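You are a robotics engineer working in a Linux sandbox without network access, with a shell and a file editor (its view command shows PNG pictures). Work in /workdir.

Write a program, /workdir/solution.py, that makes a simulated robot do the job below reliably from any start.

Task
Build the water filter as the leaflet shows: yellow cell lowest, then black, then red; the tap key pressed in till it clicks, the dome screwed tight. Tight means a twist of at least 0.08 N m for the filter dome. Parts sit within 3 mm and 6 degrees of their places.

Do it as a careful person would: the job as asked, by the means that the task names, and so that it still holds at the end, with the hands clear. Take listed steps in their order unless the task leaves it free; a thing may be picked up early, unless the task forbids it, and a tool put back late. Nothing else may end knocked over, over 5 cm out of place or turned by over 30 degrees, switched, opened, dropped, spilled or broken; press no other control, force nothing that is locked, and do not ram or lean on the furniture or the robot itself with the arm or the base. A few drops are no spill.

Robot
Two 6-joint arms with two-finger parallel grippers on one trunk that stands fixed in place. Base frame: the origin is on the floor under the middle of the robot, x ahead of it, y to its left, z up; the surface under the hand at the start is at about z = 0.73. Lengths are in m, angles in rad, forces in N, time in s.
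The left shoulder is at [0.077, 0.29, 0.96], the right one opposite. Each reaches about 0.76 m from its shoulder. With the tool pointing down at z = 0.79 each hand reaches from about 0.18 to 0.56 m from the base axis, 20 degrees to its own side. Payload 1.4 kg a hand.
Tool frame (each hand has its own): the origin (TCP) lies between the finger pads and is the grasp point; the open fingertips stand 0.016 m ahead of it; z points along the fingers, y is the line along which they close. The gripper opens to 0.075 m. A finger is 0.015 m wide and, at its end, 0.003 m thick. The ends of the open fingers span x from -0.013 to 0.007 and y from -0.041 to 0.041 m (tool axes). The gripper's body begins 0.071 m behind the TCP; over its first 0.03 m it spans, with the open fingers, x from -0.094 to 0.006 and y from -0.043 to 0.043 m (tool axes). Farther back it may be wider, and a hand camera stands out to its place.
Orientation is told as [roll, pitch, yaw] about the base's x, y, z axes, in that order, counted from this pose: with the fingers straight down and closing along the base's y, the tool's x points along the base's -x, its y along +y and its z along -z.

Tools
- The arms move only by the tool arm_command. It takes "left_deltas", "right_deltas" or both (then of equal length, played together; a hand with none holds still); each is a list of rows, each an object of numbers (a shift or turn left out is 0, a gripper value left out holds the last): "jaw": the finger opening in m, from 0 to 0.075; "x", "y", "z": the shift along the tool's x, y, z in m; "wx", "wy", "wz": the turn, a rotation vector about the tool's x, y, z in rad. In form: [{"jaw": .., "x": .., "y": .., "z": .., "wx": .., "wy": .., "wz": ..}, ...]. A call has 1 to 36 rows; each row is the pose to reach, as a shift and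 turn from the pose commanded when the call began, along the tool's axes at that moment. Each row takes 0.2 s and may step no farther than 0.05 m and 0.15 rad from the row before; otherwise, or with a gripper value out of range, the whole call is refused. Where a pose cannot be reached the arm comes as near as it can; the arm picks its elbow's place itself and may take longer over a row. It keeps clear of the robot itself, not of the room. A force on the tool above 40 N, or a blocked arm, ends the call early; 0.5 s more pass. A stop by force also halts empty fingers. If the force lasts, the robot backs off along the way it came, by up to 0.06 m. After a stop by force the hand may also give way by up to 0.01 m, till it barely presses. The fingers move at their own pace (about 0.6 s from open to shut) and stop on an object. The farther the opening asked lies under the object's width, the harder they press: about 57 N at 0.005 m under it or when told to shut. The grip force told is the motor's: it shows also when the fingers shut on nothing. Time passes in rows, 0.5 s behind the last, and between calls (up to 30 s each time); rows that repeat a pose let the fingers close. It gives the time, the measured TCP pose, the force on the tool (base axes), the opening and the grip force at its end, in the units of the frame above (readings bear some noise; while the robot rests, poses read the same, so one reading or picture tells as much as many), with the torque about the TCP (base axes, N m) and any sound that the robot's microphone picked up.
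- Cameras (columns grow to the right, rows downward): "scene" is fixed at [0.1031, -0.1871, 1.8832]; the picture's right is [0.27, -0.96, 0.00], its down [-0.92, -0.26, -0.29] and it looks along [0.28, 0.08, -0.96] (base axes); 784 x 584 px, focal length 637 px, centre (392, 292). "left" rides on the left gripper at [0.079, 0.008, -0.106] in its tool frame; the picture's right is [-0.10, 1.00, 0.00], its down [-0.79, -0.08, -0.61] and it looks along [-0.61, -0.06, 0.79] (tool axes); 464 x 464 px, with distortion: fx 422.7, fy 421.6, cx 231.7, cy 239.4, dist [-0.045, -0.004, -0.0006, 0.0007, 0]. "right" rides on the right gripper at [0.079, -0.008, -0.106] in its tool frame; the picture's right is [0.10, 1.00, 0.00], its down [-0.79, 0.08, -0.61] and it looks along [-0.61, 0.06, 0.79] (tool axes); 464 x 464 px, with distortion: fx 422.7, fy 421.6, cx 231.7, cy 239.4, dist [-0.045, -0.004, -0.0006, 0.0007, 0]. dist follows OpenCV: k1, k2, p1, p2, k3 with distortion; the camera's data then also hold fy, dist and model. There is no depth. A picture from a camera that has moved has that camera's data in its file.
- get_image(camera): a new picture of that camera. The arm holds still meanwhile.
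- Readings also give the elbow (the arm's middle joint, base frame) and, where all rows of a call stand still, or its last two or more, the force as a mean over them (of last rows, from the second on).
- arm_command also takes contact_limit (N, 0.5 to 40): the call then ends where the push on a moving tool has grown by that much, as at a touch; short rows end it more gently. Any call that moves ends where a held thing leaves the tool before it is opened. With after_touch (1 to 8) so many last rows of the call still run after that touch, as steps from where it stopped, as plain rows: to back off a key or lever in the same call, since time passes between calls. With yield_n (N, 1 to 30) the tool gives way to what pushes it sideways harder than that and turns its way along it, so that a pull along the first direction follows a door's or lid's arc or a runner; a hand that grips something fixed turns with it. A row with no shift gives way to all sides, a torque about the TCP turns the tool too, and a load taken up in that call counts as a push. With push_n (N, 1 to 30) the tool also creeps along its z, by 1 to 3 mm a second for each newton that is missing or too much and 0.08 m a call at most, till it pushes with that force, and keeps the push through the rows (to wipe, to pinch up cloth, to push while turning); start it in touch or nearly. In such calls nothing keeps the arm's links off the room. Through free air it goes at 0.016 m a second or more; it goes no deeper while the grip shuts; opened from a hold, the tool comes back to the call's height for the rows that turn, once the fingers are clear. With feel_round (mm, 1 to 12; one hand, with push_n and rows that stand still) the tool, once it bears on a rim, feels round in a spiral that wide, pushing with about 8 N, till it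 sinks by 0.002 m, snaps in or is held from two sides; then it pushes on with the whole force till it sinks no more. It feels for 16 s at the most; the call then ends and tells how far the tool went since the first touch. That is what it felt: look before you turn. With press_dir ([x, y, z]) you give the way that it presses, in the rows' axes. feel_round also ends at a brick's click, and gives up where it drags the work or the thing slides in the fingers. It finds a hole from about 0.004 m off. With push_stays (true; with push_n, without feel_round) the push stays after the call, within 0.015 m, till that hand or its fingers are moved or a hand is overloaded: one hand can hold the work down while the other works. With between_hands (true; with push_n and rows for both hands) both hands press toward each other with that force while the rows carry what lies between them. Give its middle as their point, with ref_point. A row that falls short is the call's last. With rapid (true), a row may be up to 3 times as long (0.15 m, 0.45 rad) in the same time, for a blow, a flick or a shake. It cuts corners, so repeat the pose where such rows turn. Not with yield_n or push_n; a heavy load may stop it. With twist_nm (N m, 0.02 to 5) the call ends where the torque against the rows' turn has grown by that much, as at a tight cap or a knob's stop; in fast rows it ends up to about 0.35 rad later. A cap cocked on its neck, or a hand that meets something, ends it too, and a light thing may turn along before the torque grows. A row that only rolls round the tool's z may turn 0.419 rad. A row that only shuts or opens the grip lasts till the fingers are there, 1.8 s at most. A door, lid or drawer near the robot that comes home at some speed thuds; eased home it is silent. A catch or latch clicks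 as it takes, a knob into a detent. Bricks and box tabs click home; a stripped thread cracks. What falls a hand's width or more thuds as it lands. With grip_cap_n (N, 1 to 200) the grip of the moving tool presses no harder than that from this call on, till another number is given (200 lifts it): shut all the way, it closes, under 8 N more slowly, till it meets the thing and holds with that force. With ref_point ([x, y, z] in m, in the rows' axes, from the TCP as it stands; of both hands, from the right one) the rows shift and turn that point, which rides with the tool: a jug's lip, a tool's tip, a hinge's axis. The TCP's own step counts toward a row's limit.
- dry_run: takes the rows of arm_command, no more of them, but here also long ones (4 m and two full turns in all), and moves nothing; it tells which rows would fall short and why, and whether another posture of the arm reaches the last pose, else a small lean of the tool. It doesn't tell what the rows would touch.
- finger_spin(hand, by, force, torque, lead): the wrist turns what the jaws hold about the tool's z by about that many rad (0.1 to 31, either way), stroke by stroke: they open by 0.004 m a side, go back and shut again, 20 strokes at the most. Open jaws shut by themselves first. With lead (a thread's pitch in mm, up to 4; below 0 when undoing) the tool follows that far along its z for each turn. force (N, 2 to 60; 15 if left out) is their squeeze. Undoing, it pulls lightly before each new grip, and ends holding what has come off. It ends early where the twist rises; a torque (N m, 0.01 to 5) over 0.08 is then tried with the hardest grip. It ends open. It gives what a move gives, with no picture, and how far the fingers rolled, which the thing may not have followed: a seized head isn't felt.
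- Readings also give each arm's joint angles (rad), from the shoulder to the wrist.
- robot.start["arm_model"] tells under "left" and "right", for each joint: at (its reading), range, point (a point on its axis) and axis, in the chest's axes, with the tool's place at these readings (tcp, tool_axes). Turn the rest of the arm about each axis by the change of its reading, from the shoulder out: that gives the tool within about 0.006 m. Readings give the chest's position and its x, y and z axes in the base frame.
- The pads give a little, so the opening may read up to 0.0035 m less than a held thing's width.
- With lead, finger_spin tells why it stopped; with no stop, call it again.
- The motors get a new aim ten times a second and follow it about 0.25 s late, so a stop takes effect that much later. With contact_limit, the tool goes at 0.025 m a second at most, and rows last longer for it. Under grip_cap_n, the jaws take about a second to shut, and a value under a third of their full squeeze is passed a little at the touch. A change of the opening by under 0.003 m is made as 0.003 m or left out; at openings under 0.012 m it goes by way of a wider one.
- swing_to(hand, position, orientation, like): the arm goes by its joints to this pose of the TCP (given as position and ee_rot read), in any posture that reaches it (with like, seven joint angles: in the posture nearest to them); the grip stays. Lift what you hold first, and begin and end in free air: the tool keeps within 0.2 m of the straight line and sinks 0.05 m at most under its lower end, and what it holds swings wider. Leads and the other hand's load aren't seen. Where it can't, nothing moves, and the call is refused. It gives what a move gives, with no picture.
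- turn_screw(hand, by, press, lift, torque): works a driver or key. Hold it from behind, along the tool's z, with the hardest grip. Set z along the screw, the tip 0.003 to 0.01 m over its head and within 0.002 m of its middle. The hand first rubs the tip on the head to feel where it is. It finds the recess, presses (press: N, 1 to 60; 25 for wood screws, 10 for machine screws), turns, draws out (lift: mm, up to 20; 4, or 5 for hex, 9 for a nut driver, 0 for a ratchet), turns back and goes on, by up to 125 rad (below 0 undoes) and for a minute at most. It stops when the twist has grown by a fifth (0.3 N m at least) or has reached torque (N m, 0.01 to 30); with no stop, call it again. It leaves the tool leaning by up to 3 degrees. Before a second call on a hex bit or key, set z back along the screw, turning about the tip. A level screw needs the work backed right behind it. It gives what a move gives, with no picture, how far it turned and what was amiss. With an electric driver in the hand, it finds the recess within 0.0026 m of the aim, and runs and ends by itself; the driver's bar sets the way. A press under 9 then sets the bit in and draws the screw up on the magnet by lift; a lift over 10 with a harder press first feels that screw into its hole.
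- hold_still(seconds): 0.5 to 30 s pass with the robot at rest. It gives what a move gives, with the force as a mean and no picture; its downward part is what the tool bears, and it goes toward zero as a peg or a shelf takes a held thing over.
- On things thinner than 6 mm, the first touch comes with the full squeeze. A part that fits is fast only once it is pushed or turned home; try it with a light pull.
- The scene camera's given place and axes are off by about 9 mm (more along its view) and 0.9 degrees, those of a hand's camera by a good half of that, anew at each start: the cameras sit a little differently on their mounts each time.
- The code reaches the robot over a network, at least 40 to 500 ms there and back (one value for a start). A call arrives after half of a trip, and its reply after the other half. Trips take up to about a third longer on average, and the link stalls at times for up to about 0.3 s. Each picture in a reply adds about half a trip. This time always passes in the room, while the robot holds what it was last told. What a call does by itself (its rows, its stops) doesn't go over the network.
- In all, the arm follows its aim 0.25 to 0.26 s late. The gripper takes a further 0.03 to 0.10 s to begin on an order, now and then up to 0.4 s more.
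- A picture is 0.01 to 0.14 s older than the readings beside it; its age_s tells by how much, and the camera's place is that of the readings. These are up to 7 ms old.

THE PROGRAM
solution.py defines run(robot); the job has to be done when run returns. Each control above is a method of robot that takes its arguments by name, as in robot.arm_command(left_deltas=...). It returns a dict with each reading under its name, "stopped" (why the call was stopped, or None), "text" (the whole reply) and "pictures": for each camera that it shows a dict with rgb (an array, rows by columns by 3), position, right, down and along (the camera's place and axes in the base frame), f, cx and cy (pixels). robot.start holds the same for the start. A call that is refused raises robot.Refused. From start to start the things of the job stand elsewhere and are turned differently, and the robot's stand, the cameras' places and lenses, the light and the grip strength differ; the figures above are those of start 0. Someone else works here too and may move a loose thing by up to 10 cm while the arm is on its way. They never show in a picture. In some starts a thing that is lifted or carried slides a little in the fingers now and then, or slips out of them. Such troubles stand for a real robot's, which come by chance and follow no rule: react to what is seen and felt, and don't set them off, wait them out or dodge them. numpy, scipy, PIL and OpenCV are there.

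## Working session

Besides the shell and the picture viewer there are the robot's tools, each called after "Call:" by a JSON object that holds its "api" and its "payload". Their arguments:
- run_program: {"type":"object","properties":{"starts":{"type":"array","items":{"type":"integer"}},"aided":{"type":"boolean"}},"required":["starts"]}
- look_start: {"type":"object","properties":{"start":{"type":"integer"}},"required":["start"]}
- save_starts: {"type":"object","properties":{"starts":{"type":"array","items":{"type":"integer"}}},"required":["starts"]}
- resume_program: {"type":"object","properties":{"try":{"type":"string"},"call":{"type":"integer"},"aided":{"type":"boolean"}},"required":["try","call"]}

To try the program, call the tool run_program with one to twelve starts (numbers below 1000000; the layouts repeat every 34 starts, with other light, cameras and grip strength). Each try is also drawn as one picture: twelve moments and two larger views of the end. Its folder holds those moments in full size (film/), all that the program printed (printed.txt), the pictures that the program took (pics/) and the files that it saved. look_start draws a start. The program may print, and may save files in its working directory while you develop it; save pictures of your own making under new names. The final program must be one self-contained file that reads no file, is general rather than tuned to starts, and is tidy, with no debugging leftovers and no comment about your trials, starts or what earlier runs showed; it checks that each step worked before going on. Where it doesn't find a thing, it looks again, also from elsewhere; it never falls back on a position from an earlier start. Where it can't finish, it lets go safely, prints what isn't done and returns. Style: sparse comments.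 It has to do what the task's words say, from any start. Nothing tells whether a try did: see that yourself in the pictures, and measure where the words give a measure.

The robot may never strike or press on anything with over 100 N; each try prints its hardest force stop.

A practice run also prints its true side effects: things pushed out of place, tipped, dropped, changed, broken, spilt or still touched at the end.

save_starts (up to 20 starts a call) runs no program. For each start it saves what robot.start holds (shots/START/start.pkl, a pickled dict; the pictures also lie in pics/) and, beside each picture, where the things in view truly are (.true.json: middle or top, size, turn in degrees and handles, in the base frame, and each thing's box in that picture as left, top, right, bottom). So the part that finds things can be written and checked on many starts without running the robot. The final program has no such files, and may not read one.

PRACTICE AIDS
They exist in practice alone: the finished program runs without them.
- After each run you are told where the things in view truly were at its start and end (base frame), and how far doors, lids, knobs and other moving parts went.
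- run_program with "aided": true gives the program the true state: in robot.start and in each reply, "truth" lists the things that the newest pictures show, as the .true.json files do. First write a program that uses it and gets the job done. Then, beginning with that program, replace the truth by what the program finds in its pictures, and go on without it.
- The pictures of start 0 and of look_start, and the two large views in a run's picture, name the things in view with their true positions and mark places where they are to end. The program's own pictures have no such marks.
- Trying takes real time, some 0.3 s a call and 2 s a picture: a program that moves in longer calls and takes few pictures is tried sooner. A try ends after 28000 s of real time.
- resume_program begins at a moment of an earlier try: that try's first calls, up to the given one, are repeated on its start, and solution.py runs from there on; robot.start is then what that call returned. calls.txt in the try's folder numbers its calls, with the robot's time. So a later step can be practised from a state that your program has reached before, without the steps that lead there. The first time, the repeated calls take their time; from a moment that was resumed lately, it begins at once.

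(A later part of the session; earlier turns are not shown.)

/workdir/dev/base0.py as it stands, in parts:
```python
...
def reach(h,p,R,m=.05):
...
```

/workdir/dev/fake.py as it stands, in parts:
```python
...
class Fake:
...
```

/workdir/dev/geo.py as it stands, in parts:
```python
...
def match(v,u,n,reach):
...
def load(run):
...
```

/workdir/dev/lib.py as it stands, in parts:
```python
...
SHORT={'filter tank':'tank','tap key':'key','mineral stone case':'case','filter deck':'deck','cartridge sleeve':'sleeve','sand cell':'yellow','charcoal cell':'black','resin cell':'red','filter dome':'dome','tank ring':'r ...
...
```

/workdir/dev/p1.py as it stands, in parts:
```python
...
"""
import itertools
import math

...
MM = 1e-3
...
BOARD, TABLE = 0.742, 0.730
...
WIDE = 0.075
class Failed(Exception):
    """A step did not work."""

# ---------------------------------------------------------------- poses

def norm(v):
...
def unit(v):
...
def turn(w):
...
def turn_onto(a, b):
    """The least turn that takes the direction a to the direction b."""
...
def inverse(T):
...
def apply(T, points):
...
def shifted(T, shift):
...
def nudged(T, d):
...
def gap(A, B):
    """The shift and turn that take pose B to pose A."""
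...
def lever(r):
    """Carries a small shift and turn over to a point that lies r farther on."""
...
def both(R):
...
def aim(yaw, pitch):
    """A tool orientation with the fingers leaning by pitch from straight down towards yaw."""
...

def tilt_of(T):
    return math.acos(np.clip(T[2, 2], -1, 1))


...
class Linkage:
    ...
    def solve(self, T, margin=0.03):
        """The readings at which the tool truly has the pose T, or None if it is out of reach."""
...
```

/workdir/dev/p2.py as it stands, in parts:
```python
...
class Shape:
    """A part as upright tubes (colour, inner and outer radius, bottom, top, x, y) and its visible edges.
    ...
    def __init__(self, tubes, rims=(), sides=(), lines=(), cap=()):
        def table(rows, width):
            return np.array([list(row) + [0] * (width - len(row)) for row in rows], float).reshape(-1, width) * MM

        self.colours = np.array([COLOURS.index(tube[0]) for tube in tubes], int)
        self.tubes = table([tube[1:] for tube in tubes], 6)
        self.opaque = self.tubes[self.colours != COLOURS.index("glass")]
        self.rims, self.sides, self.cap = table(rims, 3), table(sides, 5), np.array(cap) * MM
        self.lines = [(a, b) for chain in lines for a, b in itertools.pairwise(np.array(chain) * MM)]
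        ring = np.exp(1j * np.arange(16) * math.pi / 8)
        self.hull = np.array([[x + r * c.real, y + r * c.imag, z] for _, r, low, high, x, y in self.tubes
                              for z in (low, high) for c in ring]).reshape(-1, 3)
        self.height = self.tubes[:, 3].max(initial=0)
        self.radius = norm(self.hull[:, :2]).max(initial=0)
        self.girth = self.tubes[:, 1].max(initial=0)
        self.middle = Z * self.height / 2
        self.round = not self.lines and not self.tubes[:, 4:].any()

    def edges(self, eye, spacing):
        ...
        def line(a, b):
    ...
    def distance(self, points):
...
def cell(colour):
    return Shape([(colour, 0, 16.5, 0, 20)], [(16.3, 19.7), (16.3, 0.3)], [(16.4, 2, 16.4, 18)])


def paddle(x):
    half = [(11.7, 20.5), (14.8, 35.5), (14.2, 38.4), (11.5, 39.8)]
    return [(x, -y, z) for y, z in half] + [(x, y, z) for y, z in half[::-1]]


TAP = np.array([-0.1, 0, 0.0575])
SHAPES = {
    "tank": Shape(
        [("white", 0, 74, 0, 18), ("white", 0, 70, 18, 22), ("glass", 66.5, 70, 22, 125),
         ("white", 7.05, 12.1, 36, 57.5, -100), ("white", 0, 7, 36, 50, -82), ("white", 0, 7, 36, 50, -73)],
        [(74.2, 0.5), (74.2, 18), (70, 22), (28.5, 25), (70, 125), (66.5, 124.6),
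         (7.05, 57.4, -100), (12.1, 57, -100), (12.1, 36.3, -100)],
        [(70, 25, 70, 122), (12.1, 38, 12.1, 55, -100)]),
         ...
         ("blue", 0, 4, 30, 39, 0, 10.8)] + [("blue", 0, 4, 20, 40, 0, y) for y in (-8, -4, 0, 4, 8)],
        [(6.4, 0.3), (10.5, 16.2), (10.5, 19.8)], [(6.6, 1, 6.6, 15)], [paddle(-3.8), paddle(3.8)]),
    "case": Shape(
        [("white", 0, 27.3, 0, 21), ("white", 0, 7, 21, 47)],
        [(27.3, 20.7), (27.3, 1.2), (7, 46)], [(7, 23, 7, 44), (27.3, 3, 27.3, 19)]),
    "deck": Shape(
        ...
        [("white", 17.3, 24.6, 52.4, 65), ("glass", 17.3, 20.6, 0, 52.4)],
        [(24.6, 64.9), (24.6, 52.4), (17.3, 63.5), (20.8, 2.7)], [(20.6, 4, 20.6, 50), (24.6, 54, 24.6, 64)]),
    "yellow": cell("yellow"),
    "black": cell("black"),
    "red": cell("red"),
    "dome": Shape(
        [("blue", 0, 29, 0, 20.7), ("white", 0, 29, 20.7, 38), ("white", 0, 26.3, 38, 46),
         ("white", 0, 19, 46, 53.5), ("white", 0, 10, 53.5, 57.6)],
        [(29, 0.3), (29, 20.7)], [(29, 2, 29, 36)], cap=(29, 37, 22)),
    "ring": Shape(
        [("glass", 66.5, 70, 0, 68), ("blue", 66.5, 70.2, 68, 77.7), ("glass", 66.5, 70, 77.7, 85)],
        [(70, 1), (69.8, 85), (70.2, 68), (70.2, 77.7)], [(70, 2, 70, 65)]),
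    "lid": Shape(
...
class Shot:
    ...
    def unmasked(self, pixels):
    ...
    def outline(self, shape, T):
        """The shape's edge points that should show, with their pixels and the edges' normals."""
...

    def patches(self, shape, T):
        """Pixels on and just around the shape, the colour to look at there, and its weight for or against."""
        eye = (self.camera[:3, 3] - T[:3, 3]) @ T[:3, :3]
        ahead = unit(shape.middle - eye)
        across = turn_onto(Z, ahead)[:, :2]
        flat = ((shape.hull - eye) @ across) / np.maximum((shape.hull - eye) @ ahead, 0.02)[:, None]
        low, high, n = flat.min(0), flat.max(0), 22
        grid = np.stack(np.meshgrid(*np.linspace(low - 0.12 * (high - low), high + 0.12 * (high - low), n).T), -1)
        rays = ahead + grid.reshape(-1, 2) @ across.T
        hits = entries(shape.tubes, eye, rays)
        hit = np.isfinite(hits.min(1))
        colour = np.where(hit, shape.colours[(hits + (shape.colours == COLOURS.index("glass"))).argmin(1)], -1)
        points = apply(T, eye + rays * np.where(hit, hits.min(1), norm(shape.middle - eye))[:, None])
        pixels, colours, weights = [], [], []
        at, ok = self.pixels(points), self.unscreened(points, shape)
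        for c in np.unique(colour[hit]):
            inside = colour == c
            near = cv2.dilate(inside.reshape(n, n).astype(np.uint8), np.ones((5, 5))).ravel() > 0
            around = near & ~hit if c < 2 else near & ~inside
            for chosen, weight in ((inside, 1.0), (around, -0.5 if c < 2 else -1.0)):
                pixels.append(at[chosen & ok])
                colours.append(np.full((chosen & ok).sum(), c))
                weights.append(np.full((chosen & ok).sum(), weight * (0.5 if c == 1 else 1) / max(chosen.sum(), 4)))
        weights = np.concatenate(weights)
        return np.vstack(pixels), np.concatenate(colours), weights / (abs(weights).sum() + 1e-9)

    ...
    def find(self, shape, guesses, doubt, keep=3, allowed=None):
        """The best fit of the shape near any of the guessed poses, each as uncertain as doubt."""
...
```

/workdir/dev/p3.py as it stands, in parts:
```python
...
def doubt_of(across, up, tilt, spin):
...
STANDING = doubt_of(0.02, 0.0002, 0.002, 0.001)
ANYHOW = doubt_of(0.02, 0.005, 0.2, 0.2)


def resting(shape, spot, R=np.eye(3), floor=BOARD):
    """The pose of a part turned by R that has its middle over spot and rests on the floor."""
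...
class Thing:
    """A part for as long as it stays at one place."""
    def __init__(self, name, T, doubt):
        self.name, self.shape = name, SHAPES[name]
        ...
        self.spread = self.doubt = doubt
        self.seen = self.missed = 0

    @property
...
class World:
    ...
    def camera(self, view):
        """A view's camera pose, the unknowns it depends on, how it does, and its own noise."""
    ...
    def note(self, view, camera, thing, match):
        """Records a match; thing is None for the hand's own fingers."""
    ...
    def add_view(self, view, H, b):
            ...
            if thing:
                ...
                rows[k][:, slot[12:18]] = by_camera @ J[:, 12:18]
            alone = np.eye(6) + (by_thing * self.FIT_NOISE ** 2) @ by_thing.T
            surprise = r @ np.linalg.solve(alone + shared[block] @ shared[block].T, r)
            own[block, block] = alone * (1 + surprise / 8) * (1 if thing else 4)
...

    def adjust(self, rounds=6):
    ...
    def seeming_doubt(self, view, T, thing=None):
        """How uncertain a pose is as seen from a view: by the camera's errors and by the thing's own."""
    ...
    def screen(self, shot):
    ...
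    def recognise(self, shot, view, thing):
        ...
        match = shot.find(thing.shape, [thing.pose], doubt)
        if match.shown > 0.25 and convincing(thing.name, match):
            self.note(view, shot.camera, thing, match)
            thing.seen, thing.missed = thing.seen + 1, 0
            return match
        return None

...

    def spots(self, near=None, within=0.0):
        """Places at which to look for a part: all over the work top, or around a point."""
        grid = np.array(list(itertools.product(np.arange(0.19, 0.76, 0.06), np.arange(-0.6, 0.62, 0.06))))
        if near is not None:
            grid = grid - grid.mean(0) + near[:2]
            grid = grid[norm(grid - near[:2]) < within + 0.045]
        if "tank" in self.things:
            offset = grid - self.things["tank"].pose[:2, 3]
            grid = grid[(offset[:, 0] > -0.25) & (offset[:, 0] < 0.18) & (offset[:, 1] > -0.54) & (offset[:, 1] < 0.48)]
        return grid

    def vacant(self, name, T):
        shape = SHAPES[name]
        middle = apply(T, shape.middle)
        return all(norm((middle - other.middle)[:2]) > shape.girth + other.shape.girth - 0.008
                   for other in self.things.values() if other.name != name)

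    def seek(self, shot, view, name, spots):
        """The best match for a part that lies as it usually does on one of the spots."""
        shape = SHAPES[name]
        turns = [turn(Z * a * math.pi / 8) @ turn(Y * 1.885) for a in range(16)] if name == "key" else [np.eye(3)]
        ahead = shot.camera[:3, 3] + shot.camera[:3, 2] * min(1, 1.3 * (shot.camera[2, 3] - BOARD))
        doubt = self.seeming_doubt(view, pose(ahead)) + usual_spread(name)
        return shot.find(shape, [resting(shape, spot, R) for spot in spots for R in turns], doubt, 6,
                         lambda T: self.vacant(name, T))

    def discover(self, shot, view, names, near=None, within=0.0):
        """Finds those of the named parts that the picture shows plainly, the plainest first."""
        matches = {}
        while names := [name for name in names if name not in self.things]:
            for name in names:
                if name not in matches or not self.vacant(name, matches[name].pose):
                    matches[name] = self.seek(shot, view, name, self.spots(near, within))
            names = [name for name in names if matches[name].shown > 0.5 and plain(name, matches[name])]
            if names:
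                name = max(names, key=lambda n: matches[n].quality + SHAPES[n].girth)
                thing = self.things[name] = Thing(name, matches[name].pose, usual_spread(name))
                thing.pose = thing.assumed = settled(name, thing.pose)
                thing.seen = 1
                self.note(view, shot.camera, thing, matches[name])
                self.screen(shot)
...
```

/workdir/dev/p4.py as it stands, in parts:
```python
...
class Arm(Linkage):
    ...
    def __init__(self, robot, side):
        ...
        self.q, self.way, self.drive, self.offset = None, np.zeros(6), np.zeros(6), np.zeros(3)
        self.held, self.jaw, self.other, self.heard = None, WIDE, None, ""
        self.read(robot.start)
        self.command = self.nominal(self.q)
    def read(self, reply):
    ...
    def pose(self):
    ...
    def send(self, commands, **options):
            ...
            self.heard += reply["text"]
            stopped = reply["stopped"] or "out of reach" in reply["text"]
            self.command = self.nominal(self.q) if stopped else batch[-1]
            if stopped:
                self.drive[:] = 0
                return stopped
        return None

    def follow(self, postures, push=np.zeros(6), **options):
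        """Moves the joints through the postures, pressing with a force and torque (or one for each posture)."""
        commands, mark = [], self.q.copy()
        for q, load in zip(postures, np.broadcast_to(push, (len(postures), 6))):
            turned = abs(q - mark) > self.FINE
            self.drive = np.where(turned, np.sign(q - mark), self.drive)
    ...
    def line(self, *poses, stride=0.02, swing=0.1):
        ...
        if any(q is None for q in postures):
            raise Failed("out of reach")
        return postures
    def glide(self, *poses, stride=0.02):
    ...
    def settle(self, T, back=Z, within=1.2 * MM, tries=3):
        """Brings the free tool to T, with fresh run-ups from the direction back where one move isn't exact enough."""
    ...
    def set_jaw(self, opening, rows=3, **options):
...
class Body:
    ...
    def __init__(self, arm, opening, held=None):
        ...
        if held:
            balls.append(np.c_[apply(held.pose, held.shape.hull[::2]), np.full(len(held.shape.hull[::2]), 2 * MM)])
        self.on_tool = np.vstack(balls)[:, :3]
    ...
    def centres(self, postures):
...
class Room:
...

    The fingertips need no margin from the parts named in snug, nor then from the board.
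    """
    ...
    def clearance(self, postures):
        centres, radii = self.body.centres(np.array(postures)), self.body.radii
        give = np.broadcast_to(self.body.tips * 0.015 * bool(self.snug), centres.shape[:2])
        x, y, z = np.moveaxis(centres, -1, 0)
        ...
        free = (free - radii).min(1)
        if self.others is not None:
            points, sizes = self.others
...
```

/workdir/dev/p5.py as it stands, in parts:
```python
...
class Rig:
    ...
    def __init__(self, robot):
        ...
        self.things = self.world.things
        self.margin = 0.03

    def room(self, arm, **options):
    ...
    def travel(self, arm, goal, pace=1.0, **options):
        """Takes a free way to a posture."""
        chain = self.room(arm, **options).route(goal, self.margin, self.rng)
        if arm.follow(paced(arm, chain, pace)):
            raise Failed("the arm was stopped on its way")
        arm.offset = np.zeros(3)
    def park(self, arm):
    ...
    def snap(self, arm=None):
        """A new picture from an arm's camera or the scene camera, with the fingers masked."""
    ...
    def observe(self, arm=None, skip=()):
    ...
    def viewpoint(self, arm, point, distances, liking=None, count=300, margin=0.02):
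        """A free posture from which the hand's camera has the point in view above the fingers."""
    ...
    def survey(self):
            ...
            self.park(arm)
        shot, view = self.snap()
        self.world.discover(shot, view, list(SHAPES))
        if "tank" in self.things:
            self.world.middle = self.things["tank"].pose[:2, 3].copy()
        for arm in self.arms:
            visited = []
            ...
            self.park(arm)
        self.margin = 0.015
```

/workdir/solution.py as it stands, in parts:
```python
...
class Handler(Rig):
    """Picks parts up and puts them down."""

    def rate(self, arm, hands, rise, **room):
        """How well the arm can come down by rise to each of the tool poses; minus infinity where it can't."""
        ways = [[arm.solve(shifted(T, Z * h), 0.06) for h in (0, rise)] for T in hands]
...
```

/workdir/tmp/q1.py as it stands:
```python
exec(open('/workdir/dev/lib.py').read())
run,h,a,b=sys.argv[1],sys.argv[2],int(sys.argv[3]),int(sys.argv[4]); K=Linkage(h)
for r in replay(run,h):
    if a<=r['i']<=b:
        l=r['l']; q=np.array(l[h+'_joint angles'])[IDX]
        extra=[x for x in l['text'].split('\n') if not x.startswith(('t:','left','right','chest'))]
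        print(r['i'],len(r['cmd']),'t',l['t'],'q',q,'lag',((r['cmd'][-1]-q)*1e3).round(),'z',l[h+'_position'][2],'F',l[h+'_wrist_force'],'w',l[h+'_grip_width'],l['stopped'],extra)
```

```bash
cd /workdir && cut -c1-220 runs/010_start21/dev.txt | sed -n '18,60p'; cat runs/010_start21/printed.txt | tail -5; python - <<'E'
import pickle,numpy as np
T=pickle.load(open('tmp/truth.pkl','rb'))
S={'filter tank':'tank','tap key':'key','mineral stone case':'case','filter deck':'deck','cartridge sleeve':'sleeve','sand cell':'yellow','charcoal cell':'black','resin cell':'red','filter dome':'dome','tank ring':'ring','tank lid':'lid'}
for k in sorted(T):
    t=T[k]; o=[]
    for n,s in S.items():
        if n in t:
            c=t[n]['centre']; o.append('%s %d,%d%s'%(s[:3],c[0]*1e3,c[1]*1e3,('/t%d'%t[n]['tilt'] if t[n]['tilt'] not in (0,108) else '')+('/y%d'%t[n]['yaw'] if s=='key' else '')))
    print(k,' '.join(o))
E
```

```text
[77 134s]  push 12 [ -0.3  -0.3 -17.9  -4.8   1.5  -2. ] [ 0.5  0.4 -9.6] [0.2, -0.7, 9.8] 0 [0.461, 0.0, 0.804]
[79 135s]  push 15 [ -1.3  -0.5 -18.8  -1.3   4.9  -2.2] [  0.2  -0.8 -14.6] [-1.2, 1.2, 14.7] 0 [0.461, 0.0, 0.805]
[81 137s]  push 18 [ -1.2  -0.1 -19.3  -0.7   4.5   2.8] [  0.    1.1 -17.9] [0.0, -1.7, 17.6] 0 [0.461, 0.0, 0.805]
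[83 138s]  push 22 [ -2.2   0.9 -20.2  -0.3   4.9   2.9] [  1.1   0.4 -20.9] [-0.3, -1.5, 22.8] 1 [0.46, 0.0, 0.806]
[87 142s] {'name': 'tap key', 'centre': [0.38, 0.001, 0.804], 'size': [0.03, 0.021, 0.04], 'yaw': 92.0, 'tilt': 1, 'foot_top_z': [0.784, 0.824]} {'name': 'filter tank', 'centre': [0.461, 0.0, 0.804], 'size': [0.148, 0.18
[95 156s] case left pitch 0.38 w 12.7 taken [-2.  0. -1.]
[104 173s]   enter 3.0 [-1.1  0.2 -0.8  0.5  3.3] F [ 1.1 -0.3 -5.8]
[107 176s]   seen True [ 0.4  0.7 -0.5  6.5 -4.4] true [ 19.   1. -17.]
[112 185s] deck left pitch 0.38 w 49.8 taken [-1.3  0.   0.7]
[113 186s]    [stop] stopped in row 1 (left hand): the held thing left the tool; the commanded pose is now the measured one
[113 186s] Traceback (most recent call last):
  File "solution.py", line 1438, in run
    try: f(SPY)
         ~^^^^^
  File "solution.py", line 1508, in run
    spin=rig.hover(arm)
  File "solution.py", line 1342, in hover
    self.travel(arm, arm.solve(start, 0))
    ~~~~~~~~~~~^^^^^^^^^^^^^^^^^^^^^^^^^^
  File "solution.py", line 1108, in travel
    raise Failed("the arm was stopped on its way")
<run_path>.Failed: the arm was stopped on its way

cpu 27
0 tan 461,0 key 365,-250/y-9 cas 520,140 dec 385,175 sle 303,-20 yel 319,-194 bla 585,-145 red 581,-255 dom 489,-141 rin 385,363 lid 452,-419
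1 tan 411,50 key 519,-382/t143/y7 cas 470,190 dec 335,225 sle 545,203 yel 433,-78 bla 515,-223 red 518,-97 dom 271,-46 rin 376,431 lid 310,-276
2 tan 411,0 key 554,58/y6 cas 475,240 dec 335,175 sle 557,212 yel 264,-164 bla 518,-164 red 301,-104 dom 546,-364 rin 387,392 lid 312,-310
3 tan 461,0 key 548,-259/y86 cas 520,140 dec 336,205 sle 566,245 yel 552,-368 bla 555,-185 red 612,-308 dom 308,-117 rin 418,414 lid 332,-393
4 tan 511,50 key 557,-198/y14 cas 647,216 dec 403,282 sle 555,178 yel 579,-360 bla 336,90 red 630,-197 dom 397,-125 rin 608,411 lid 472,-323
5 tan 461,0 key 551,-214/y-74 cas 518,148 dec 385,175 sle 602,232 yel 320,-96 bla 320,-39 red 484,-418 dom 589,-287 rin 380,389 lid 349,-401
6 tan 411,50 key 506,-104/y-14 cas 547,196 dec 335,225 sle 514,278 yel 325,-107 bla 410,-85 red 549,-215 dom 268,-37 rin 484,432 lid 441,-352
7 tan 411,50 key 288,-74/y-114 cas 483,204 dec 335,225 sle 544,342 yel 550,-324 bla 317,-127 red 452,-172 dom 253,18 rin 365,436 lid 301,-293
8 tan 461,0 key 550,-319/y-97 cas 293,-53 dec 385,175 sle 568,181 yel 558,-402 bla 525,-154 red 577,-137 dom 367,-178 rin 427,370 lid 376,-371
9 tan 461,0 key 447,-146/y-35 cas 586,165 dec 355,222 sle 285,59 yel 591,-380 bla 580,-131 red 514,-443/t30 dom 562,-198 rin 413,409 lid 337,-304
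10 tan 461,0 key 564,-345/y-176 cas 377,372 dec 385,175 sle 569,221 yel 568,-420 bla 599,-216 red 332,-231 dom 296,-144 rin 558,363 lid 385,-375
11 tan 511,50 key 356,-101/y117 cas 344,-28 dec 435,225 sle 606,206 yel 615,-218 bla 413,-104 red 571,-391/t36 dom 485,-113 rin 595,397 lid 399,-318
12 tan 461,50 key 348,-183/y34 cas 570,196 dec 385,225 sle 564,275 yel 541,-362 bla 598,-140 red 329,46 dom 308,-88 rin 409,436 lid 393,-362
13 tan 461,0 key 604,-277/y-56 cas 520,140 dec 385,175 sle 548,212 yel 600,-352 bla 426,-185 red 310,-133 dom 527,-387 rin 485,364 lid 367,-324
14 tan 411,100 key 511,-257/y139 cas 499,295 dec 332,285 sle 544,375 yel 479,-127 bla 416,-54 red 374,-313 dom 252,41 rin 420,473 lid 314,-190
15 tan 411,50 key 424,-110/y50 cas 496,249 dec 335,225 sle 540,341 yel 517,-312 bla 536,-257 red 265,52 dom 312,-100 rin 303,422 lid 320,-311
16 tan 461,0 key 505,-417/y176 cas 589,306 dec 385,175 sle 545,130 yel 607,-86 bla 581,-259 red 446,-189 dom 298,-183 rin 366,362 lid 385,-310
17 tan 461,100 key 337,-74/y-43 cas 287,140 dec 385,275 sle 604,302 yel 517,-199 bla 401,-56 red 568,-236 dom 508,-345/t21 rin 484,475 lid 341,-203
18 tan 511,0 key 342,67/y-26 cas 485,-152 dec 439,208 sle 650,147 yel 373,-206 bla 386,-306 red 577,-133 dom 335,-86 rin 469,406 lid 510,-394
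19 tan 511,50 key 350,67/y79 cas 581,361 dec 420,241 sle 654,292 yel 398,-58 bla 584,-372 red 569,-315 dom 473,-109 rin 417,441 lid 430,-304
20 tan 461,0 key 528,-318/y137 cas 543,378 dec 385,175 sle 603,206 yel 369,-244 bla 324,-176 red 563,-139 dom 593,-247 rin 394,413 lid 345,-394
21 tan 461,0 key 398,-209/y97 cas 520,140 dec 402,194 sle 574,205 yel 565,-374 bla 604,-141 red 302,-17 dom 318,-89 rin 492,371 lid 403,-345
22 tan 461,0 key 601,133/y122 cas 393,-153 dec 385,175 sle 603,274 yel 556,-330 bla 290,-149 red 576,-231 dom 536,-415 rin 424,377 lid 346,-396
23 tan 461,0 key 570,-141/y-137 cas 304,-74 dec 385,175 sle 514,184 yel 506,-385 bla 466,-131 red 588,-223 dom 320,-173 rin 531,373 lid 349,-322
24 tan 461,0 key 443,-123/y78 cas 587,157 dec 385,175 sle 582,321 yel 518,-269 bla 311,-46 red 325,-182 dom 508,-195 rin 414,393 lid 381,-334
25 tan 411,0 key 251,-41/y3 cas 464,171 dec 335,175 sle 558,226 yel 467,-273 bla 538,-176 red 502,-413 dom 385,-185 rin 433,374 lid 310,-364
26 tan 461,50 key 605,208/y159 cas 525,428 dec 385,225 sle 609,112 yel 314,-46 bla 505,-276 red 577,-217 dom 419,-122 rin 372,413 lid 365,-353
27 tan 461,0 key 612,-302/y-34 cas 568,225 dec 385,175 sle 319,10 yel 513,-454/t90 bla 595,-206 red 377,-170 dom 290,-174 rin 417,361 lid 374,-371
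28 tan 411,100 key 547,134/y-83 cas 549,258 dec 335,275 sle 470,265 yel 459,-52 bla 345,-123 red 389,-36 dom 314,-57 rin 483,456 lid 303,-261
29 tan 411,100 key 560,-31/t95/y90 cas 470,240 dec 335,275 sle 520,342 yel 466,-294 bla 367,-29 red 533,-300 dom 246,67 rin 346,498 lid 287,-208
30 tan 411,50 key 454,-219/y-81 cas 476,-96 dec 335,225 sle 241,89 yel 435,-367 bla 263,-134 red 248,-70 dom 351,-99 rin 492,421 lid 312,-290
31 tan 461,50 key 587,-343/y-11 cas 602,213 dec 385,225 sle 509,237 yel 368,-77 bla 366,-155 red 316,-73 dom 581,-213 rin 364,444 lid 376,-321
32 tan 411,0 key 464,153/y50 cas 545,154 dec 335,175 sle 538,275 yel 493,-414 bla 306,-194 red 509,-223 dom 538,-327 rin 344,394 lid 343,-386
33 tan 411,0 key 285,-83/y8 cas 470,140 dec 335,175 sle 548,189 yel 541,-174 bla 537,-294 red 468,-428 dom 272,-138 rin 498,378 lid 324,-271
```

```bash
cd /workdir && python tmp/q1.py 010_start21 left 107 113 | cut -c1-330; ls runs/010_start21/film; tail -8 runs/010_start21/calls.txt | cut -c1-200
```

```text
107 10 t 179.8 q [0.309 0.347 2.142 0.288 1.597 0.03 ] lag [ -4. -10.   2.  -1.  -4.   1.] z 0.81 F [0.1, -1.0, -1.2] w 0.0737 None []
109 6 t 182.1 q [0.312 0.447 2.189 0.143 1.604 0.024] lag [ 3. 13.  2. -8.  3. -5.] z 0.7724 F [-0.8, -0.2, 0.8] w 0.0737 None []
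110 5 t 183.8 q [0.312 0.447 2.19  0.14  1.606 0.024] lag [-1. -0.  0.  3. -1.  0.] z 0.7723 F [1.2, -0.4, 0.4] w 0.0488 None []
111 3 t 185.0 q [0.309 0.374 2.159 0.257 1.597 0.023] lag [ -4. -15. -13.   8.  -4.  -5.] z 0.7988 F [0.0, -0.1, -1.2] w 0.0498 None []
112 11 t 185.7 q [0.311 0.365 2.133 0.272 1.599 0.023] lag [  323.   465. -1254.   803.    31.    66.] z 0.8068 F [-0.2, 0.2, -1.0] w 0.0 stopped in row 1 (left hand): the held thing left the tool; the commanded pose is now the measured one ['stopped in row 1 (left hand): the held thing left the tool; the commanded pose is now t
00_0s.png
01_21s.png
02_41s.png
03_54s.png
04_66s.png
05_84s.png
06_97s.png
07_118s.png
08_134s.png
09_150s.png
10_176s.png
11_186s.png
106 176.4 s arm_command
107 176.6 s get_image
108 179.8 s arm_command
109 179.9 s get_image
110 182.1 s arm_command
111 183.8 s arm_command
112 185.0 s arm_command
113 185.7 s arm_command
```

View /workdir/runs/010_start21/film.png

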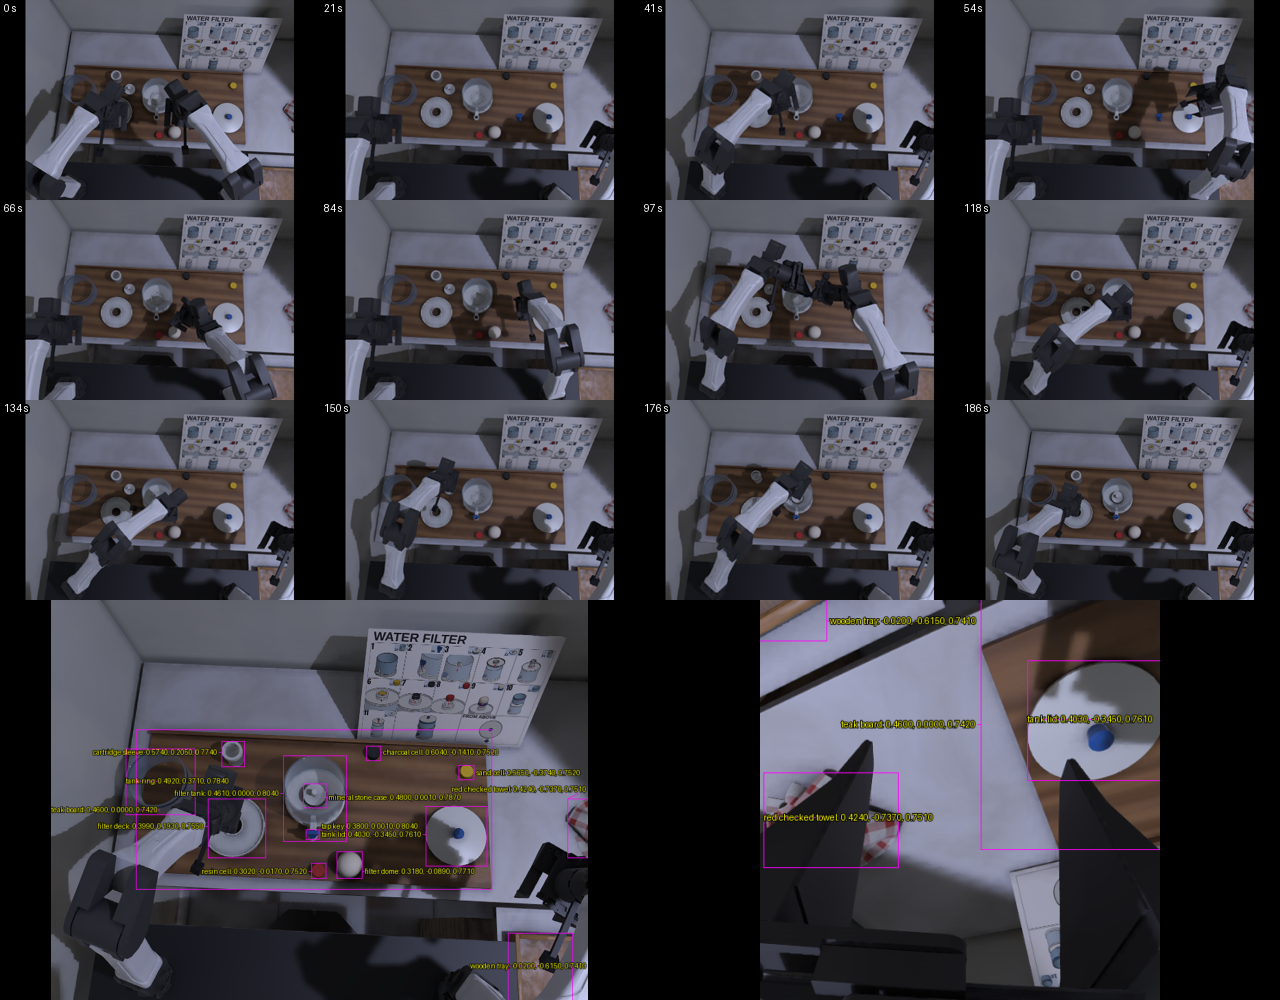

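```bash
cd /workdir && cp -r dev tmp/dev_bak_0900 && python - <<'E'
import re
def sub(f,a,b,n=1):
    s=open(f).read(); assert s.count(a)>=1,(f,a); open(f,'w').write(s.replace(a,b) if n==0 else s.replace(a,b,n))
f='dev/p2.py'
sub(f,'''Shape([(colour, 0, 16.5, 0, 20)], [(16.3, 19.7), (16.3, 0.3)], [(16.4, 2, 16.4, 18)])''',
'''Shape([(colour, 0, 15, 0, 20), (colour, 0, 16.5, 1.5, 18.5)],
                 [(16.5, 1.25), (16.5, 18.5), (14.75, 19.9)], [(16.45, 2, 16.45, 18)])''')
sub(f,'[(11.7, 20.5), (14.8, 35.5), (14.2, 38.4), (11.5, 39.8)]','[(12.7, 20.2), (15.05, 35.8), (14.1, 38.6), (11.25, 39.8)]')
sub(f,'[(6.4, 0.3), (10.5, 16.2), (10.5, 19.8)], [(6.6, 1, 6.6, 15)]','[(6.5, 0.5), (10.4, 16.05), (10.4, 20.1)], [(6.85, 1, 6.85, 15)]')
sub(f,'[(27.3, 20.7), (27.3, 1.2), (7, 46)]','[(27.2, 20.7), (27.35, 1.3), (7.1, 45.9)]')
sub(f,'[(24.6, 64.9), (24.6, 52.4), (17.3, 63.5), (20.8, 2.7)], [(20.6, 4, 20.6, 50), (24.6, 54, 24.6, 64)]','[(24.5, 64.9), (24.5, 52.4), (17.2, 63.7), (20.75, 2.8)], [(20.45, 4, 20.45, 50), (24.5, 54, 24.5, 64)]')
sub(f,'[(29, 0.3), (29, 20.7)], [(29, 2, 29, 36)], cap=(29, 37, 22)','[(29, 0.3), (29.15, 21.3)], [(29, 2, 29, 21), (28.4, 24, 28.2, 36)], cap=(28.2, 37.2, 22)')
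sub(f,'(28.5, 25), (70, 125)','(28.1, 25.5), (70, 125)')
sub(f,'(12.1, 57, -100)','(12.1, 57.7, -100)')
sub(f,'[(70, 1), (69.8, 85), (70.2, 68), (70.2, 77.7)]','[(69.5, 0.3), (69.9, 84.6), (70.1, 68), (70.1, 77.7)]')
f='dev/p3.py'
sub(f,'''            alone = np.eye(6) + (by_thing * self.FIT_NOISE ** 2) @ by_thing.T
''','''            by_size = by_thing[:, :3] @ (T[:3, 3] - camera[:3, 3]) * (0.001 + 0.1 * MM / thing.shape.girth if thing else 0)
            alone = np.eye(6) + (by_thing * self.FIT_NOISE ** 2) @ by_thing.T + np.outer(by_size, by_size)
''')
E
sed -n 1,60p dev/refit.py | head -60; cat tmp/d1.py; cat tmp/k3.py
```

```text
# refit.py name run-prefixes : refines a shape's edge parameters over logged views
exec(open('/workdir/dev/lib.py').read())
def pad(t,b,m,c,e,zb,zm):
    half=[(b,zb),(m,zm),(c,38.6),(e,39.8)]
    return [[(x,-y,z) for y,z in half]+[(x,y,z) for y,z in half[::-1]] for x in(-t,t)]
def S(n): return [(COLOURS[c],*t) for c,t in zip(SHAPES[n].colours,SHAPES[n].tubes*1e3)]
M={
'key':(dict(t=(4.2,1),b=(12,1),m=(14.9,.1),c=(14.2,1),e=(11.5,1),zb=(20.3,1),zm=(35.5,1),rt=(6.4,1),zt=(.3,.3),rc=(10.5,.1),z1=(16.2,1),z2=(19.8,1),rs=(6.7,1)),
  lambda t,b,m,c,e,zb,zm,rt,zt,rc,z1,z2,rs:Shape(S('key'),[(rt,zt),(rc,z1),(rc,z2)],[(rs,1,rs,15)],pad(t,b,m,c,e,zb,zm))),
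'cell':(dict(r=(16.5,.03),z0=(1.5,1),z1=(18.5,.03),rt=(15,1),zt=(20,1),rs=(16.5,1)),
  lambda r,z0,z1,rt,zt,rs:Shape([('yellow',0,15,0,20),('yellow',0,16.5,1.5,18.5)],[(r,z0),(r,z1),(rt,zt)],[(rs,2,rs,18)])),
'case':(dict(r=(27.2,.1),z=(20.7,.03),r0=(27,1),z0=(1.2,1),rt=(7,1),zt=(46,1),rs=(7,1),rb=(27,1)),
  lambda r,z,r0,z0,rt,zt,rs,rb:Shape(S('case'),[(r,z),(r0,z0),(rt,zt)],[(rs,23,rs,44),(rb,3,rb,17)])),
'sleeve':(dict(r=(24.5,.05),z=(64.9,.03),z1=(52.4,1),rb=(17.3,1),zb=(63.5,1),r0=(20.6,1),z0=(2.7,1),rs=(20.6,1),rm=(18.8,1),zm=(65,.3)),
  lambda r,z,z1,rb,zb,r0,z0,rs,rm,zm:Shape([('white',18.8,24.5,52.4,65),('white',17.3,24.5,52.4,63.5),('glass',17.3,20.6,0,52.4)],[(r,z),(r,z1),(rb,zb),(r0,z0),(rm,zm)],[(rs,4,rs,50),(r,54,r,64)])),
'dome':(dict(r=(29,.05),z0=(.3,.03),r1=(29,1),z1=(20.7,1),rs=(29,1),rc=(29,1),zc=(37,1),h=(22,1)),
  lambda r,z0,r1,z1,rs,rc,zc,h:Shape(S('dome'),[(r,z0),(r1,z1)],[(rs,2,rs,36)],cap=(rc,zc,h))),
}
def rims(n,fix):
    R=SHAPES[n].rims*1e3; D=SHAPES[n].sides*1e3; P={}
    for i,(r,z,x) in enumerate(R): P[f'r{i}']=(r,.05 if i==fix else .7); P[f'z{i}']=(z,.03 if i==fix else .7)
    for i,d in enumerate(D): P[f's{i}']=(0,.7)
    if n=='tank': P['x']=(-100,.7)
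    return P,lambda **p:Shape(S(n),[(p[f'r{i}'],p[f'z{i}'],p['x'] if x else 0) for i,(r,z,x) in enumerate(R)],[(a+p[f's{i}'],b,c+p[f's{i}'],d,p['x'] if x else 0) for i,(a,b,c,d,x) in enumerate(D)])
for n,f in(('deck',0),('tank',1),('ring',3),('lid',0)): M[n]=rims(n,f)
name=sys.argv[1]; P,make=M[name]; names=('yellow','red','black') if name=='cell' else (name,); V=[]
for run in sorted(os.listdir('runs')):
    if run[:3] in sys.argv[2:]:
        s,L=pickle.load(open(f'runs/{run}/log.pkl','rb'))
        for f in pickle.load(open(f'runs/{run}/fits.pkl','rb')):
            if f[1] in names and f[3]>.55 and f[5]>.45 and norm(f[2][:3,3])<(.4 if SHAPES[f[1]].girth>.05 else .27) and (name not in('sleeve','case') or L[f[0]]['tag'] in('',name)):
                V.append((next(iter(L[f[0]]['pictures'].values())),f[2],f[7]))
V=[V[i] for i in np.random.default_rng(0).permutation(len(V))[:40]]; W=[]
for p,T,m in V:
    sh=Shot(p,np.eye(4)); sh.masked=np.unpackbits(m)[:sh.masked.size].reshape(sh.masked.shape); sh.colours=None; W.append([sh,T,T])
x0=np.array([v[0] for v in P.values()],float); sd=np.array([v[1] for v in P.values()]); x=x0.copy(); mk=lambda x:make(**dict(zip(P,x)))
for it in range(7):
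    H=np.diag(sd**-2.); b=H@(x0-x); base=mk(x); alt=[mk(x+1e-3*e) for e in np.eye(len(x))]; R=[]; back=[]
    for w_ in W:
        sh,T,T0=w_; eye=inverse(T)[:3,3]; sp=norm(eye-base.middle)/423*3; pts,ways=base.edges(eye,sp); A=[a.edges(eye,sp)[0] for a in alt]
        if any(len(a)!=len(pts) for a in A): back.append(None); continue
        u=sh.pixels(apply(T,pts)); al=unit(sh.pixels(apply(T,pts+1e-4*ways))-u); nr=np.c_[-al[:,1],al[:,0]]
        ok=(entries(base.opaque,eye,pts-eye,.5*MM).min(1,initial=np.inf)>1)&sh.unmasked(u)
        miss,d=sh.nearest_edges(u[ok],nr[ok],3 if it<2 else 2); w=d/(1+(miss/(1 if it<3 else .6))**2)*min(1,60/ok.sum())*4
        Jp=sh.sensitivity(apply(T,pts[ok]),nr[ok],T[:3,3]); Js=np.array([((sh.pixels(apply(T,a[ok]))-u[ok])*nr[ok]).sum(1)/1e-3 for a in A]).T
        pr=np.diag([1/.003**2]*3+[1/.03**2]*3); C=np.linalg.inv(Jp.T@(Jp*w[:,None])+pr); B=Jp.T@(Js*w[:,None]); g=Jp.T@(w*miss)-pr@gap(T,T0)
        H+=Js.T@(Js*w[:,None])-B.T@C@B; b+=Js.T@(w*miss)-B.T@C@g; back.append((C,B,g)); R.append(np.median(abs(miss[d>.5])))
    dx=np.linalg.solve(H,b); x+=dx
    for w_,k in zip(W,back):
        if k: w_[1]=nudged(w_[1],k[0]@(k[2]-k[1]@dx))
    if it in(0,6): print(name,len(W),'res %.3f'%np.median(R),end=' ')
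print(' '.join(f'{k}={v:.2f}' for k,v in zip(P,x)),'| depth change %.1f'%np.median([(norm(w[1][:3,3])-norm(w[2][:3,3]))*1e3 for w in W]))
exec(open('dev/lib.py').read())
TR=pickle.load(open('tmp/truth.pkl','rb')); ims=[]
for k in map(int,sys.argv[1:]):
    s=pickle.load(open(f'shots/{k}/start.pkl','rb')); pic=s['pictures']['scene']; T={SHORT.get(n):t for n,t in TR[k].items()}
    W=World([Linkage('left'),Linkage('right')],camof(pic)); v=View(); sh=Shot(pic,W.scene); t0=time.time(); it=[]; line=''
    for n in ['tank','lid','deck','ring','dome','yellow','red','key','case','sleeve','black']:
        m,sp=W.discover(sh,v,n,W.spots())
        if m.pose is None: line+=f' {n}:none'; continue
        e=norm((apply(m.pose,SHAPES[n].middle)-T[n]['centre']-(X*.019 if n=='tank' else 0))[:2]) if n in T else 9
        line+=f" {n}:{m.edges:.2f},{m.colour:.2f}{'' if e<.05 else ' BAD'}"; it.append((SHAPES[n],m.pose,n))
        if convincing(n,m): W.things[n]=Thing(n,m.pose,sp); sh.mask(apply(m.pose,SHAPES[n].hull*[.8,.8,1]),1)
    print(k,line,round(time.time()-t0,1)); sh.masked[:]=0; ims.append(draw(sh,pic['rgb'],it))
sheet(ims[:4],2,gain=False)
exec(open('/workdir/dev/lib.py').read())
exec(open('/workdir/dev/fake.py').read().split("if __name__")[0].split('\n',2)[2])
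rig=KeyHandler(Fake(0)); rig.world.middle=np.array([.48,0]); rig.things['tank']=Thing('tank',pose([.48,0,BOARD]),STANDING)
for p in ((.28,-.07),(.6,-.15),(.6,.2),(.3,-.35),(.55,-.4),(.27,.3)):
    s=''
    for yaw in np.arange(12)*math.pi/6:
        th=Thing('key',resting(SHAPES['key'],np.array(p),turn(Z*yaw)@turn(Y*1.885)),STANDING); o=rig.key_options(th); s+=' %s%.1f'%(o[0][1].side[0],o[0][0]) if o else '  -- '
    print(p,s)
for A in rig.arms:
    for f,l in ((1,0),(1,.4),(-1,.4),(-1,.8)):
        t=time.time(); m=rig.meeting(A,stem_hold(f,l,0)); print(A.side,f,l,m and (round(m[0],2),m[1][:3,3],m[1][:3,2],round(m[3],3)),round(time.time()-t,1))
```

```bash
cd /workdir && cat > dev/ed.py <<'E'
def sub(f,a,b,n=1):
    f='/workdir/dev/'+f+'.py'; s=open(f).read(); assert s.count(a)>=1,(f,a); open(f,'w').write(s.replace(a,b) if n==0 else s.replace(a,b,n))
def cut(f,a,z,b):
    "replace from a up to (not including) z"
    f='/workdir/dev/'+f+'.py'; s=open(f).read(); i=s.index(a); j=s.index(z,i) if z else len(s); open(f,'w').write(s[:i]+b+s[j:])
E
python - <<'E'
exec(open('/workdir/dev/ed.py').read())
# ---- p2
cut('p2','        ring = np.exp(1j','        self.height','''        self.hull = np.array([[x + r * math.cos(a), y + r * math.sin(a), z] for _, r, low, high, x, y in self.tubes
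                              for z in (low, high) for a in np.linspace(0, 2 * math.pi, 16 if r < 0.04 else 32, False)])
        self.hull = self.hull.reshape(-1, 3)
        self.corners = self.hull[np.unique(np.round(self.hull / 0.012), axis=0, return_index=True)[1]]
''')
sub('p2','''        self.round = not self.lines and not self.tubes[:, 4:].any()
''','')
sub('p2','''    def patches(self''','''    def in_view(self, shape, T):
        """The share of the shape's edges that should show."""
        _, pixels, _, ok = self.outline(shape, T)
        return (ok & self.unmasked(pixels)).mean()

    def patches(self''')
sub('p2','TAP = np.array([-0.1, 0, 0.0575])\n','CELLS = ("yellow", "black", "red")\n')
sub('p2','''    "yellow": cell("yellow"),
    "black": cell("black"),
    "red": cell("red"),
''','''    **{colour: cell(colour) for colour in CELLS},
''')
# ---- p3
sub('p3','        self.seen = self.missed = 0\n','        self.close_looks = 0\n')
sub('p3','            thing.seen, thing.missed = thing.seen + 1, 0\n','            thing.close_looks += view.arm is not None\n')
sub('p3','ANYHOW = doubt_of(0.02, 0.005, 0.2, 0.2)\n','''ANYHOW = doubt_of(0.02, 0.005, 0.2, 0.2)
LYING_KEY = turn(Y * 1.885)
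''')
cut('p3','    def spots(self',None,'''    def spots(self, near=None, within=0.0):
        """Places at which to look for a part: all over the work top, or around a point."""
        grid = np.array(list(itertools.product(np.arange(0.19, 0.76, 0.06), np.arange(-0.6, 0.62, 0.06))))
        if near is not None:
            grid = grid - grid[len(grid) // 2 + 10] + near[:2]
            grid = grid[norm(grid - near[:2]) < within + 0.03]
        if "tank" in self.things:
            ahead, aside = (grid - self.middle).T
            grid = grid[(ahead > -0.26) & (ahead < 0.2) & (aside > -0.56) & (aside < 0.49)]
        return grid

    def floor(self, spot):
        ahead, aside = spot[:2] - self.middle
        return TABLE if "tank" in self.things and (ahead < -0.21 or abs(aside) > 0.44) else BOARD

    def vacant(self, name, T):
        shape = SHAPES[name]
        middle = apply(T, shape.middle)
        return all(norm((middle - other.middle)[:2]) > shape.girth + other.shape.girth - 0.008
                   for other in self.things.values() if other.name != name)

    def seek(self, shot, view, name, spots, anyhow=False):
        """The best match for a part on one of the spots, lying as it usually does or anyhow."""
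        shape = SHAPES[name]
        ahead = shot.camera[:3, 3] + shot.camera[:3, 2] * min(1, 1.3 * (shot.camera[2, 3] - BOARD))
        doubt = self.seeming_doubt(view, pose(ahead)) + (ANYHOW if anyhow else usual_spread(name))
        guesses = [resting(shape, spot, R, self.floor(spot)) for R in attitudes(name, anyhow) for spot in spots]
        return shot.find(shape, guesses, doubt, 24 if anyhow else 6, lambda T: self.vacant(name, T))

    def adopt(self, shot, view, name, match, anyhow=False):
        T = match.pose if anyhow else settled(name, match.pose, self.floor(match.pose[:3, 3]))
        thing = self.things[name] = Thing(name, T, ANYHOW if anyhow else usual_spread(name))
        self.note(view, shot.camera, thing, match)
        self.screen(shot)

    def discover(self, shot, view, names):
        """Finds those of the named parts that the picture shows plainly, the plainest first."""
        matches = {}
        self.screen(shot)
        while names := [name for name in names if name not in self.things]:
            for name in names:
                if name not in matches or not self.vacant(name, matches[name].pose):
                    matches[name] = self.seek(shot, view, name, self.spots())
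            names = [name for name in names if plain(matches[name])]
            if names:
                name = max(names, key=lambda n: matches[n].quality + SHAPES[n].girth)
                self.adopt(shot, view, name, matches[name])
                if name == "tank" and len(self.views) == 1:
                    self.middle = matches[name].pose[:2, 3].copy()
        self.adjust()


def usual_spread(name):
    return STANDING + doubt_of(0, 0, 0, {"key": 0.2, "tank": 0.05}.get(name, 0))


def attitudes(name, anyhow):
    """Orientations in which to look for a part."""
    if not anyhow:
        return [turn(Z * a * math.pi / 8) @ LYING_KEY for a in range(16)] if name == "key" else [np.eye(3)]
    return [turn(Z * yaw) @ turn(Y * tilt) @ turn(Z * roll)
            for tilt in np.arange(5 if name in CELLS else 9) * math.pi / 8
            for yaw in np.linspace(0, 2 * math.pi, max(1, round(16 * math.sin(tilt))), False)
            for roll in np.linspace(0, math.pi, 6 if name == "key" else 1, False)]


def settled(name, T, floor=BOARD):
    """The pose in which a part usually rests that is nearest to T."""
    R = turn(Z * math.atan2(T[1, 2], T[0, 2])) @ LYING_KEY if name == "key" else righted(T)[:3, :3]
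    return resting(SHAPES[name], apply(T, SHAPES[name].middle), R, floor)


def convincing(match):
    return match.shown > 0.25 and match.edges > 0.3 and match.quality > 0.42


def plain(match):
    return match.shown > 0.5 and match.edges > 0.45 and match.colour > 0.3 and match.quality > 0.55
''')
sub('p3','if match.shown > 0.25 and convincing(thing.name, match):','if convincing(match):')
sub('p1','''def tilt_of(T):''','''def righted(T):
    return pose(T[:3, 3], turn_onto(T[:3, 2], Z) @ T[:3, :3])


def tilt_of(T):''')
# ---- p4
sub('p4','''        self.held, self.jaw, self.other, self.heard = None, WIDE, None, ""
''','''        self.held, self.grip, self.jaw, self.other, self.heard = None, 0, WIDE, None, ""
''')
sub('p4','''            if stopped:
                self.drive[:] = 0
                return stopped
        return None
''','''            if stopped:
                self.drive[:] = 0
            for arm in (self, self.other):
                if arm.held and (arm.opening < arm.grip / 2 or arm is self and "left the tool" in reply["text"]):
                    lost, arm.held = arm.held, None
                    raise Dropped(lost.name, arm.pose[:3, 3])
            if stopped:
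                return stopped
        return None
''')
sub('p1','''# ---------------------------------------------------------------- poses
''','''class Dropped(Failed):
    """A part slipped out of the fingers."""

    def __init__(self, name, place):
        super().__init__(f"the {name} slipped out of the fingers")
        self.place = place


# ---------------------------------------------------------------- poses
''')
sub('p4','''np.c_[apply(held.pose, held.shape.hull[::2]), np.full(len(held.shape.hull[::2]), 2 * MM)]''','''np.c_[apply(held.pose, held.shape.corners), np.full(len(held.shape.corners), 2 * MM)]''')
sub('p4','The fingertips need no margin from the parts named in snug, nor then from the board.','The fingertips need only a fifth of the margin from the parts named in snug, and then from the board.')
cut('p4','        give = np.broadcast_to','        if self.others is not None','''        radii, slack = (np.broadcast_to(a, centres.shape[:2]) for a in (radii, 1 + 4 * self.body.tips * bool(self.snug)))
        x, y, z = np.moveaxis(centres, -1, 0)
        ahead, aside = x - self.middle[0], y - self.middle[1]
        board = np.maximum.reduce([z - BOARD, abs(aside) - 0.432, -0.202 - ahead])
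        back_lip = np.maximum.reduce([0.146 - ahead, z - 0.755, abs(aside) - 0.432])
        leaflet = np.maximum((0.16 + (z - TABLE) * 0.45 - ahead) * 0.9, aside + 0.08)
        towel = np.maximum(aside + 0.6, z - 0.82)
        own_stand = np.maximum(x - 0.19, z - 0.9)
        own_trunk = np.maximum(x - 0.1, abs(y) - 0.15)
        free = np.minimum((np.minimum.reduce([z - TABLE, board, back_lip, leaflet]) - radii) * slack,
                          np.minimum.reduce([towel, own_stand, own_trunk, 0.485 - aside, 0.32 - ahead]) - radii)
        for thing in self.things:
            near = norm(centres - thing.middle) < thing.shape.radius + thing.shape.height / 2 + radii + 0.03
            apart = thing.shape.distance(apply(inverse(thing.pose), centres[near])) - radii[near]
            free[near] = np.minimum(free[near], apart * (slack[near] if thing.name in self.snug else 1))
        free = free.min(1)
''')
# ---- p5
sub('p5','''        self.margin = 0.03
''','''        self.margin, self.built = 0.03, []
''')
sub('p5','''        """Takes a free way to a posture."""
''','''        """Takes a free way to a posture."""
        if goal is None:
            raise Failed("out of reach")
''')
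sub('p5','''        shot, view = self.snap()
        self.world.discover(shot, view, list(SHAPES))
        if "tank" in self.things:
            self.world.middle = self.things["tank"].pose[:2, 3].copy()
''','''        self.world.discover(*self.snap(), list(SHAPES))
''')
cut('p5','        self.margin = 0.015',None,'''        self.margin = 0.015

    def review(self):
        """Checks in a scene picture that the loose parts are where they were, and finds those that aren't."""
        for arm in self.arms:
            self.park(arm)
        shot, view, matches = self.observe()
        lost = {name: self.things.pop(name) for name, thing in list(self.things.items())
                if name not in [*matches, *self.built] and shot.in_view(thing.shape, thing.pose) > 0.5}
        self.world.discover(shot, view, list(SHAPES))
        for name, thing in lost.items():
            thing.close_looks = 0
            self.things.setdefault(name, thing)
        return shot, view

    def look_at(self, point, unlike=None):
        """Brings a hand camera close to a point, if need be so that it sees it along another line of sight."""
        def liking(q, T):
            sight = unit(point - apply(T, arm.camera_rest[:3, 3]))
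            return min(-2 * sight[2], 1.6) + (0 if unlike is None else 4 * min(norm(sight - unlike), 0.7))

        for arm in sorted(self.arms, key=lambda a: -a.sign * point[1]):
            with contextlib.suppress(Failed):
                goal = self.viewpoint(arm, point, (0.19, 0.28), liking, 500)
                self.park(arm.other)
                arm.jaw = WIDE
                self.travel(arm, goal)
                return arm
        raise Failed("no place to look from")

    def inspect(self, name, place):
        """Looks closely for a part around a place, however it lies, and confirms it from a second side."""
        shot, view, _ = self.observe(self.look_at(place), skip=[name])
        self.things.pop(name, None)
        self.world.screen(shot)
        usual, odd = (self.world.seek(shot, view, name, self.world.spots(place, 0.1), anyhow) for anyhow in (False, True))
        anyhow = odd.quality > usual.quality + 0.08
        if not convincing(odd if anyhow else usual):
            return False
        self.world.adopt(shot, view, name, odd if anyhow else usual, anyhow)
        self.world.adjust()
        middle = self.things[name].middle
        if name not in self.observe(self.look_at(middle, unit(middle - shot.camera[:3, 3])))[2]:
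            del self.things[name]
        return name in self.things

    def locate(self, name, hint=None):
        """A loose part as seen from close by; looks wider and wider while it isn't found."""
        shot, view = self.review()
        if name in self.things and self.things[name].close_looks:
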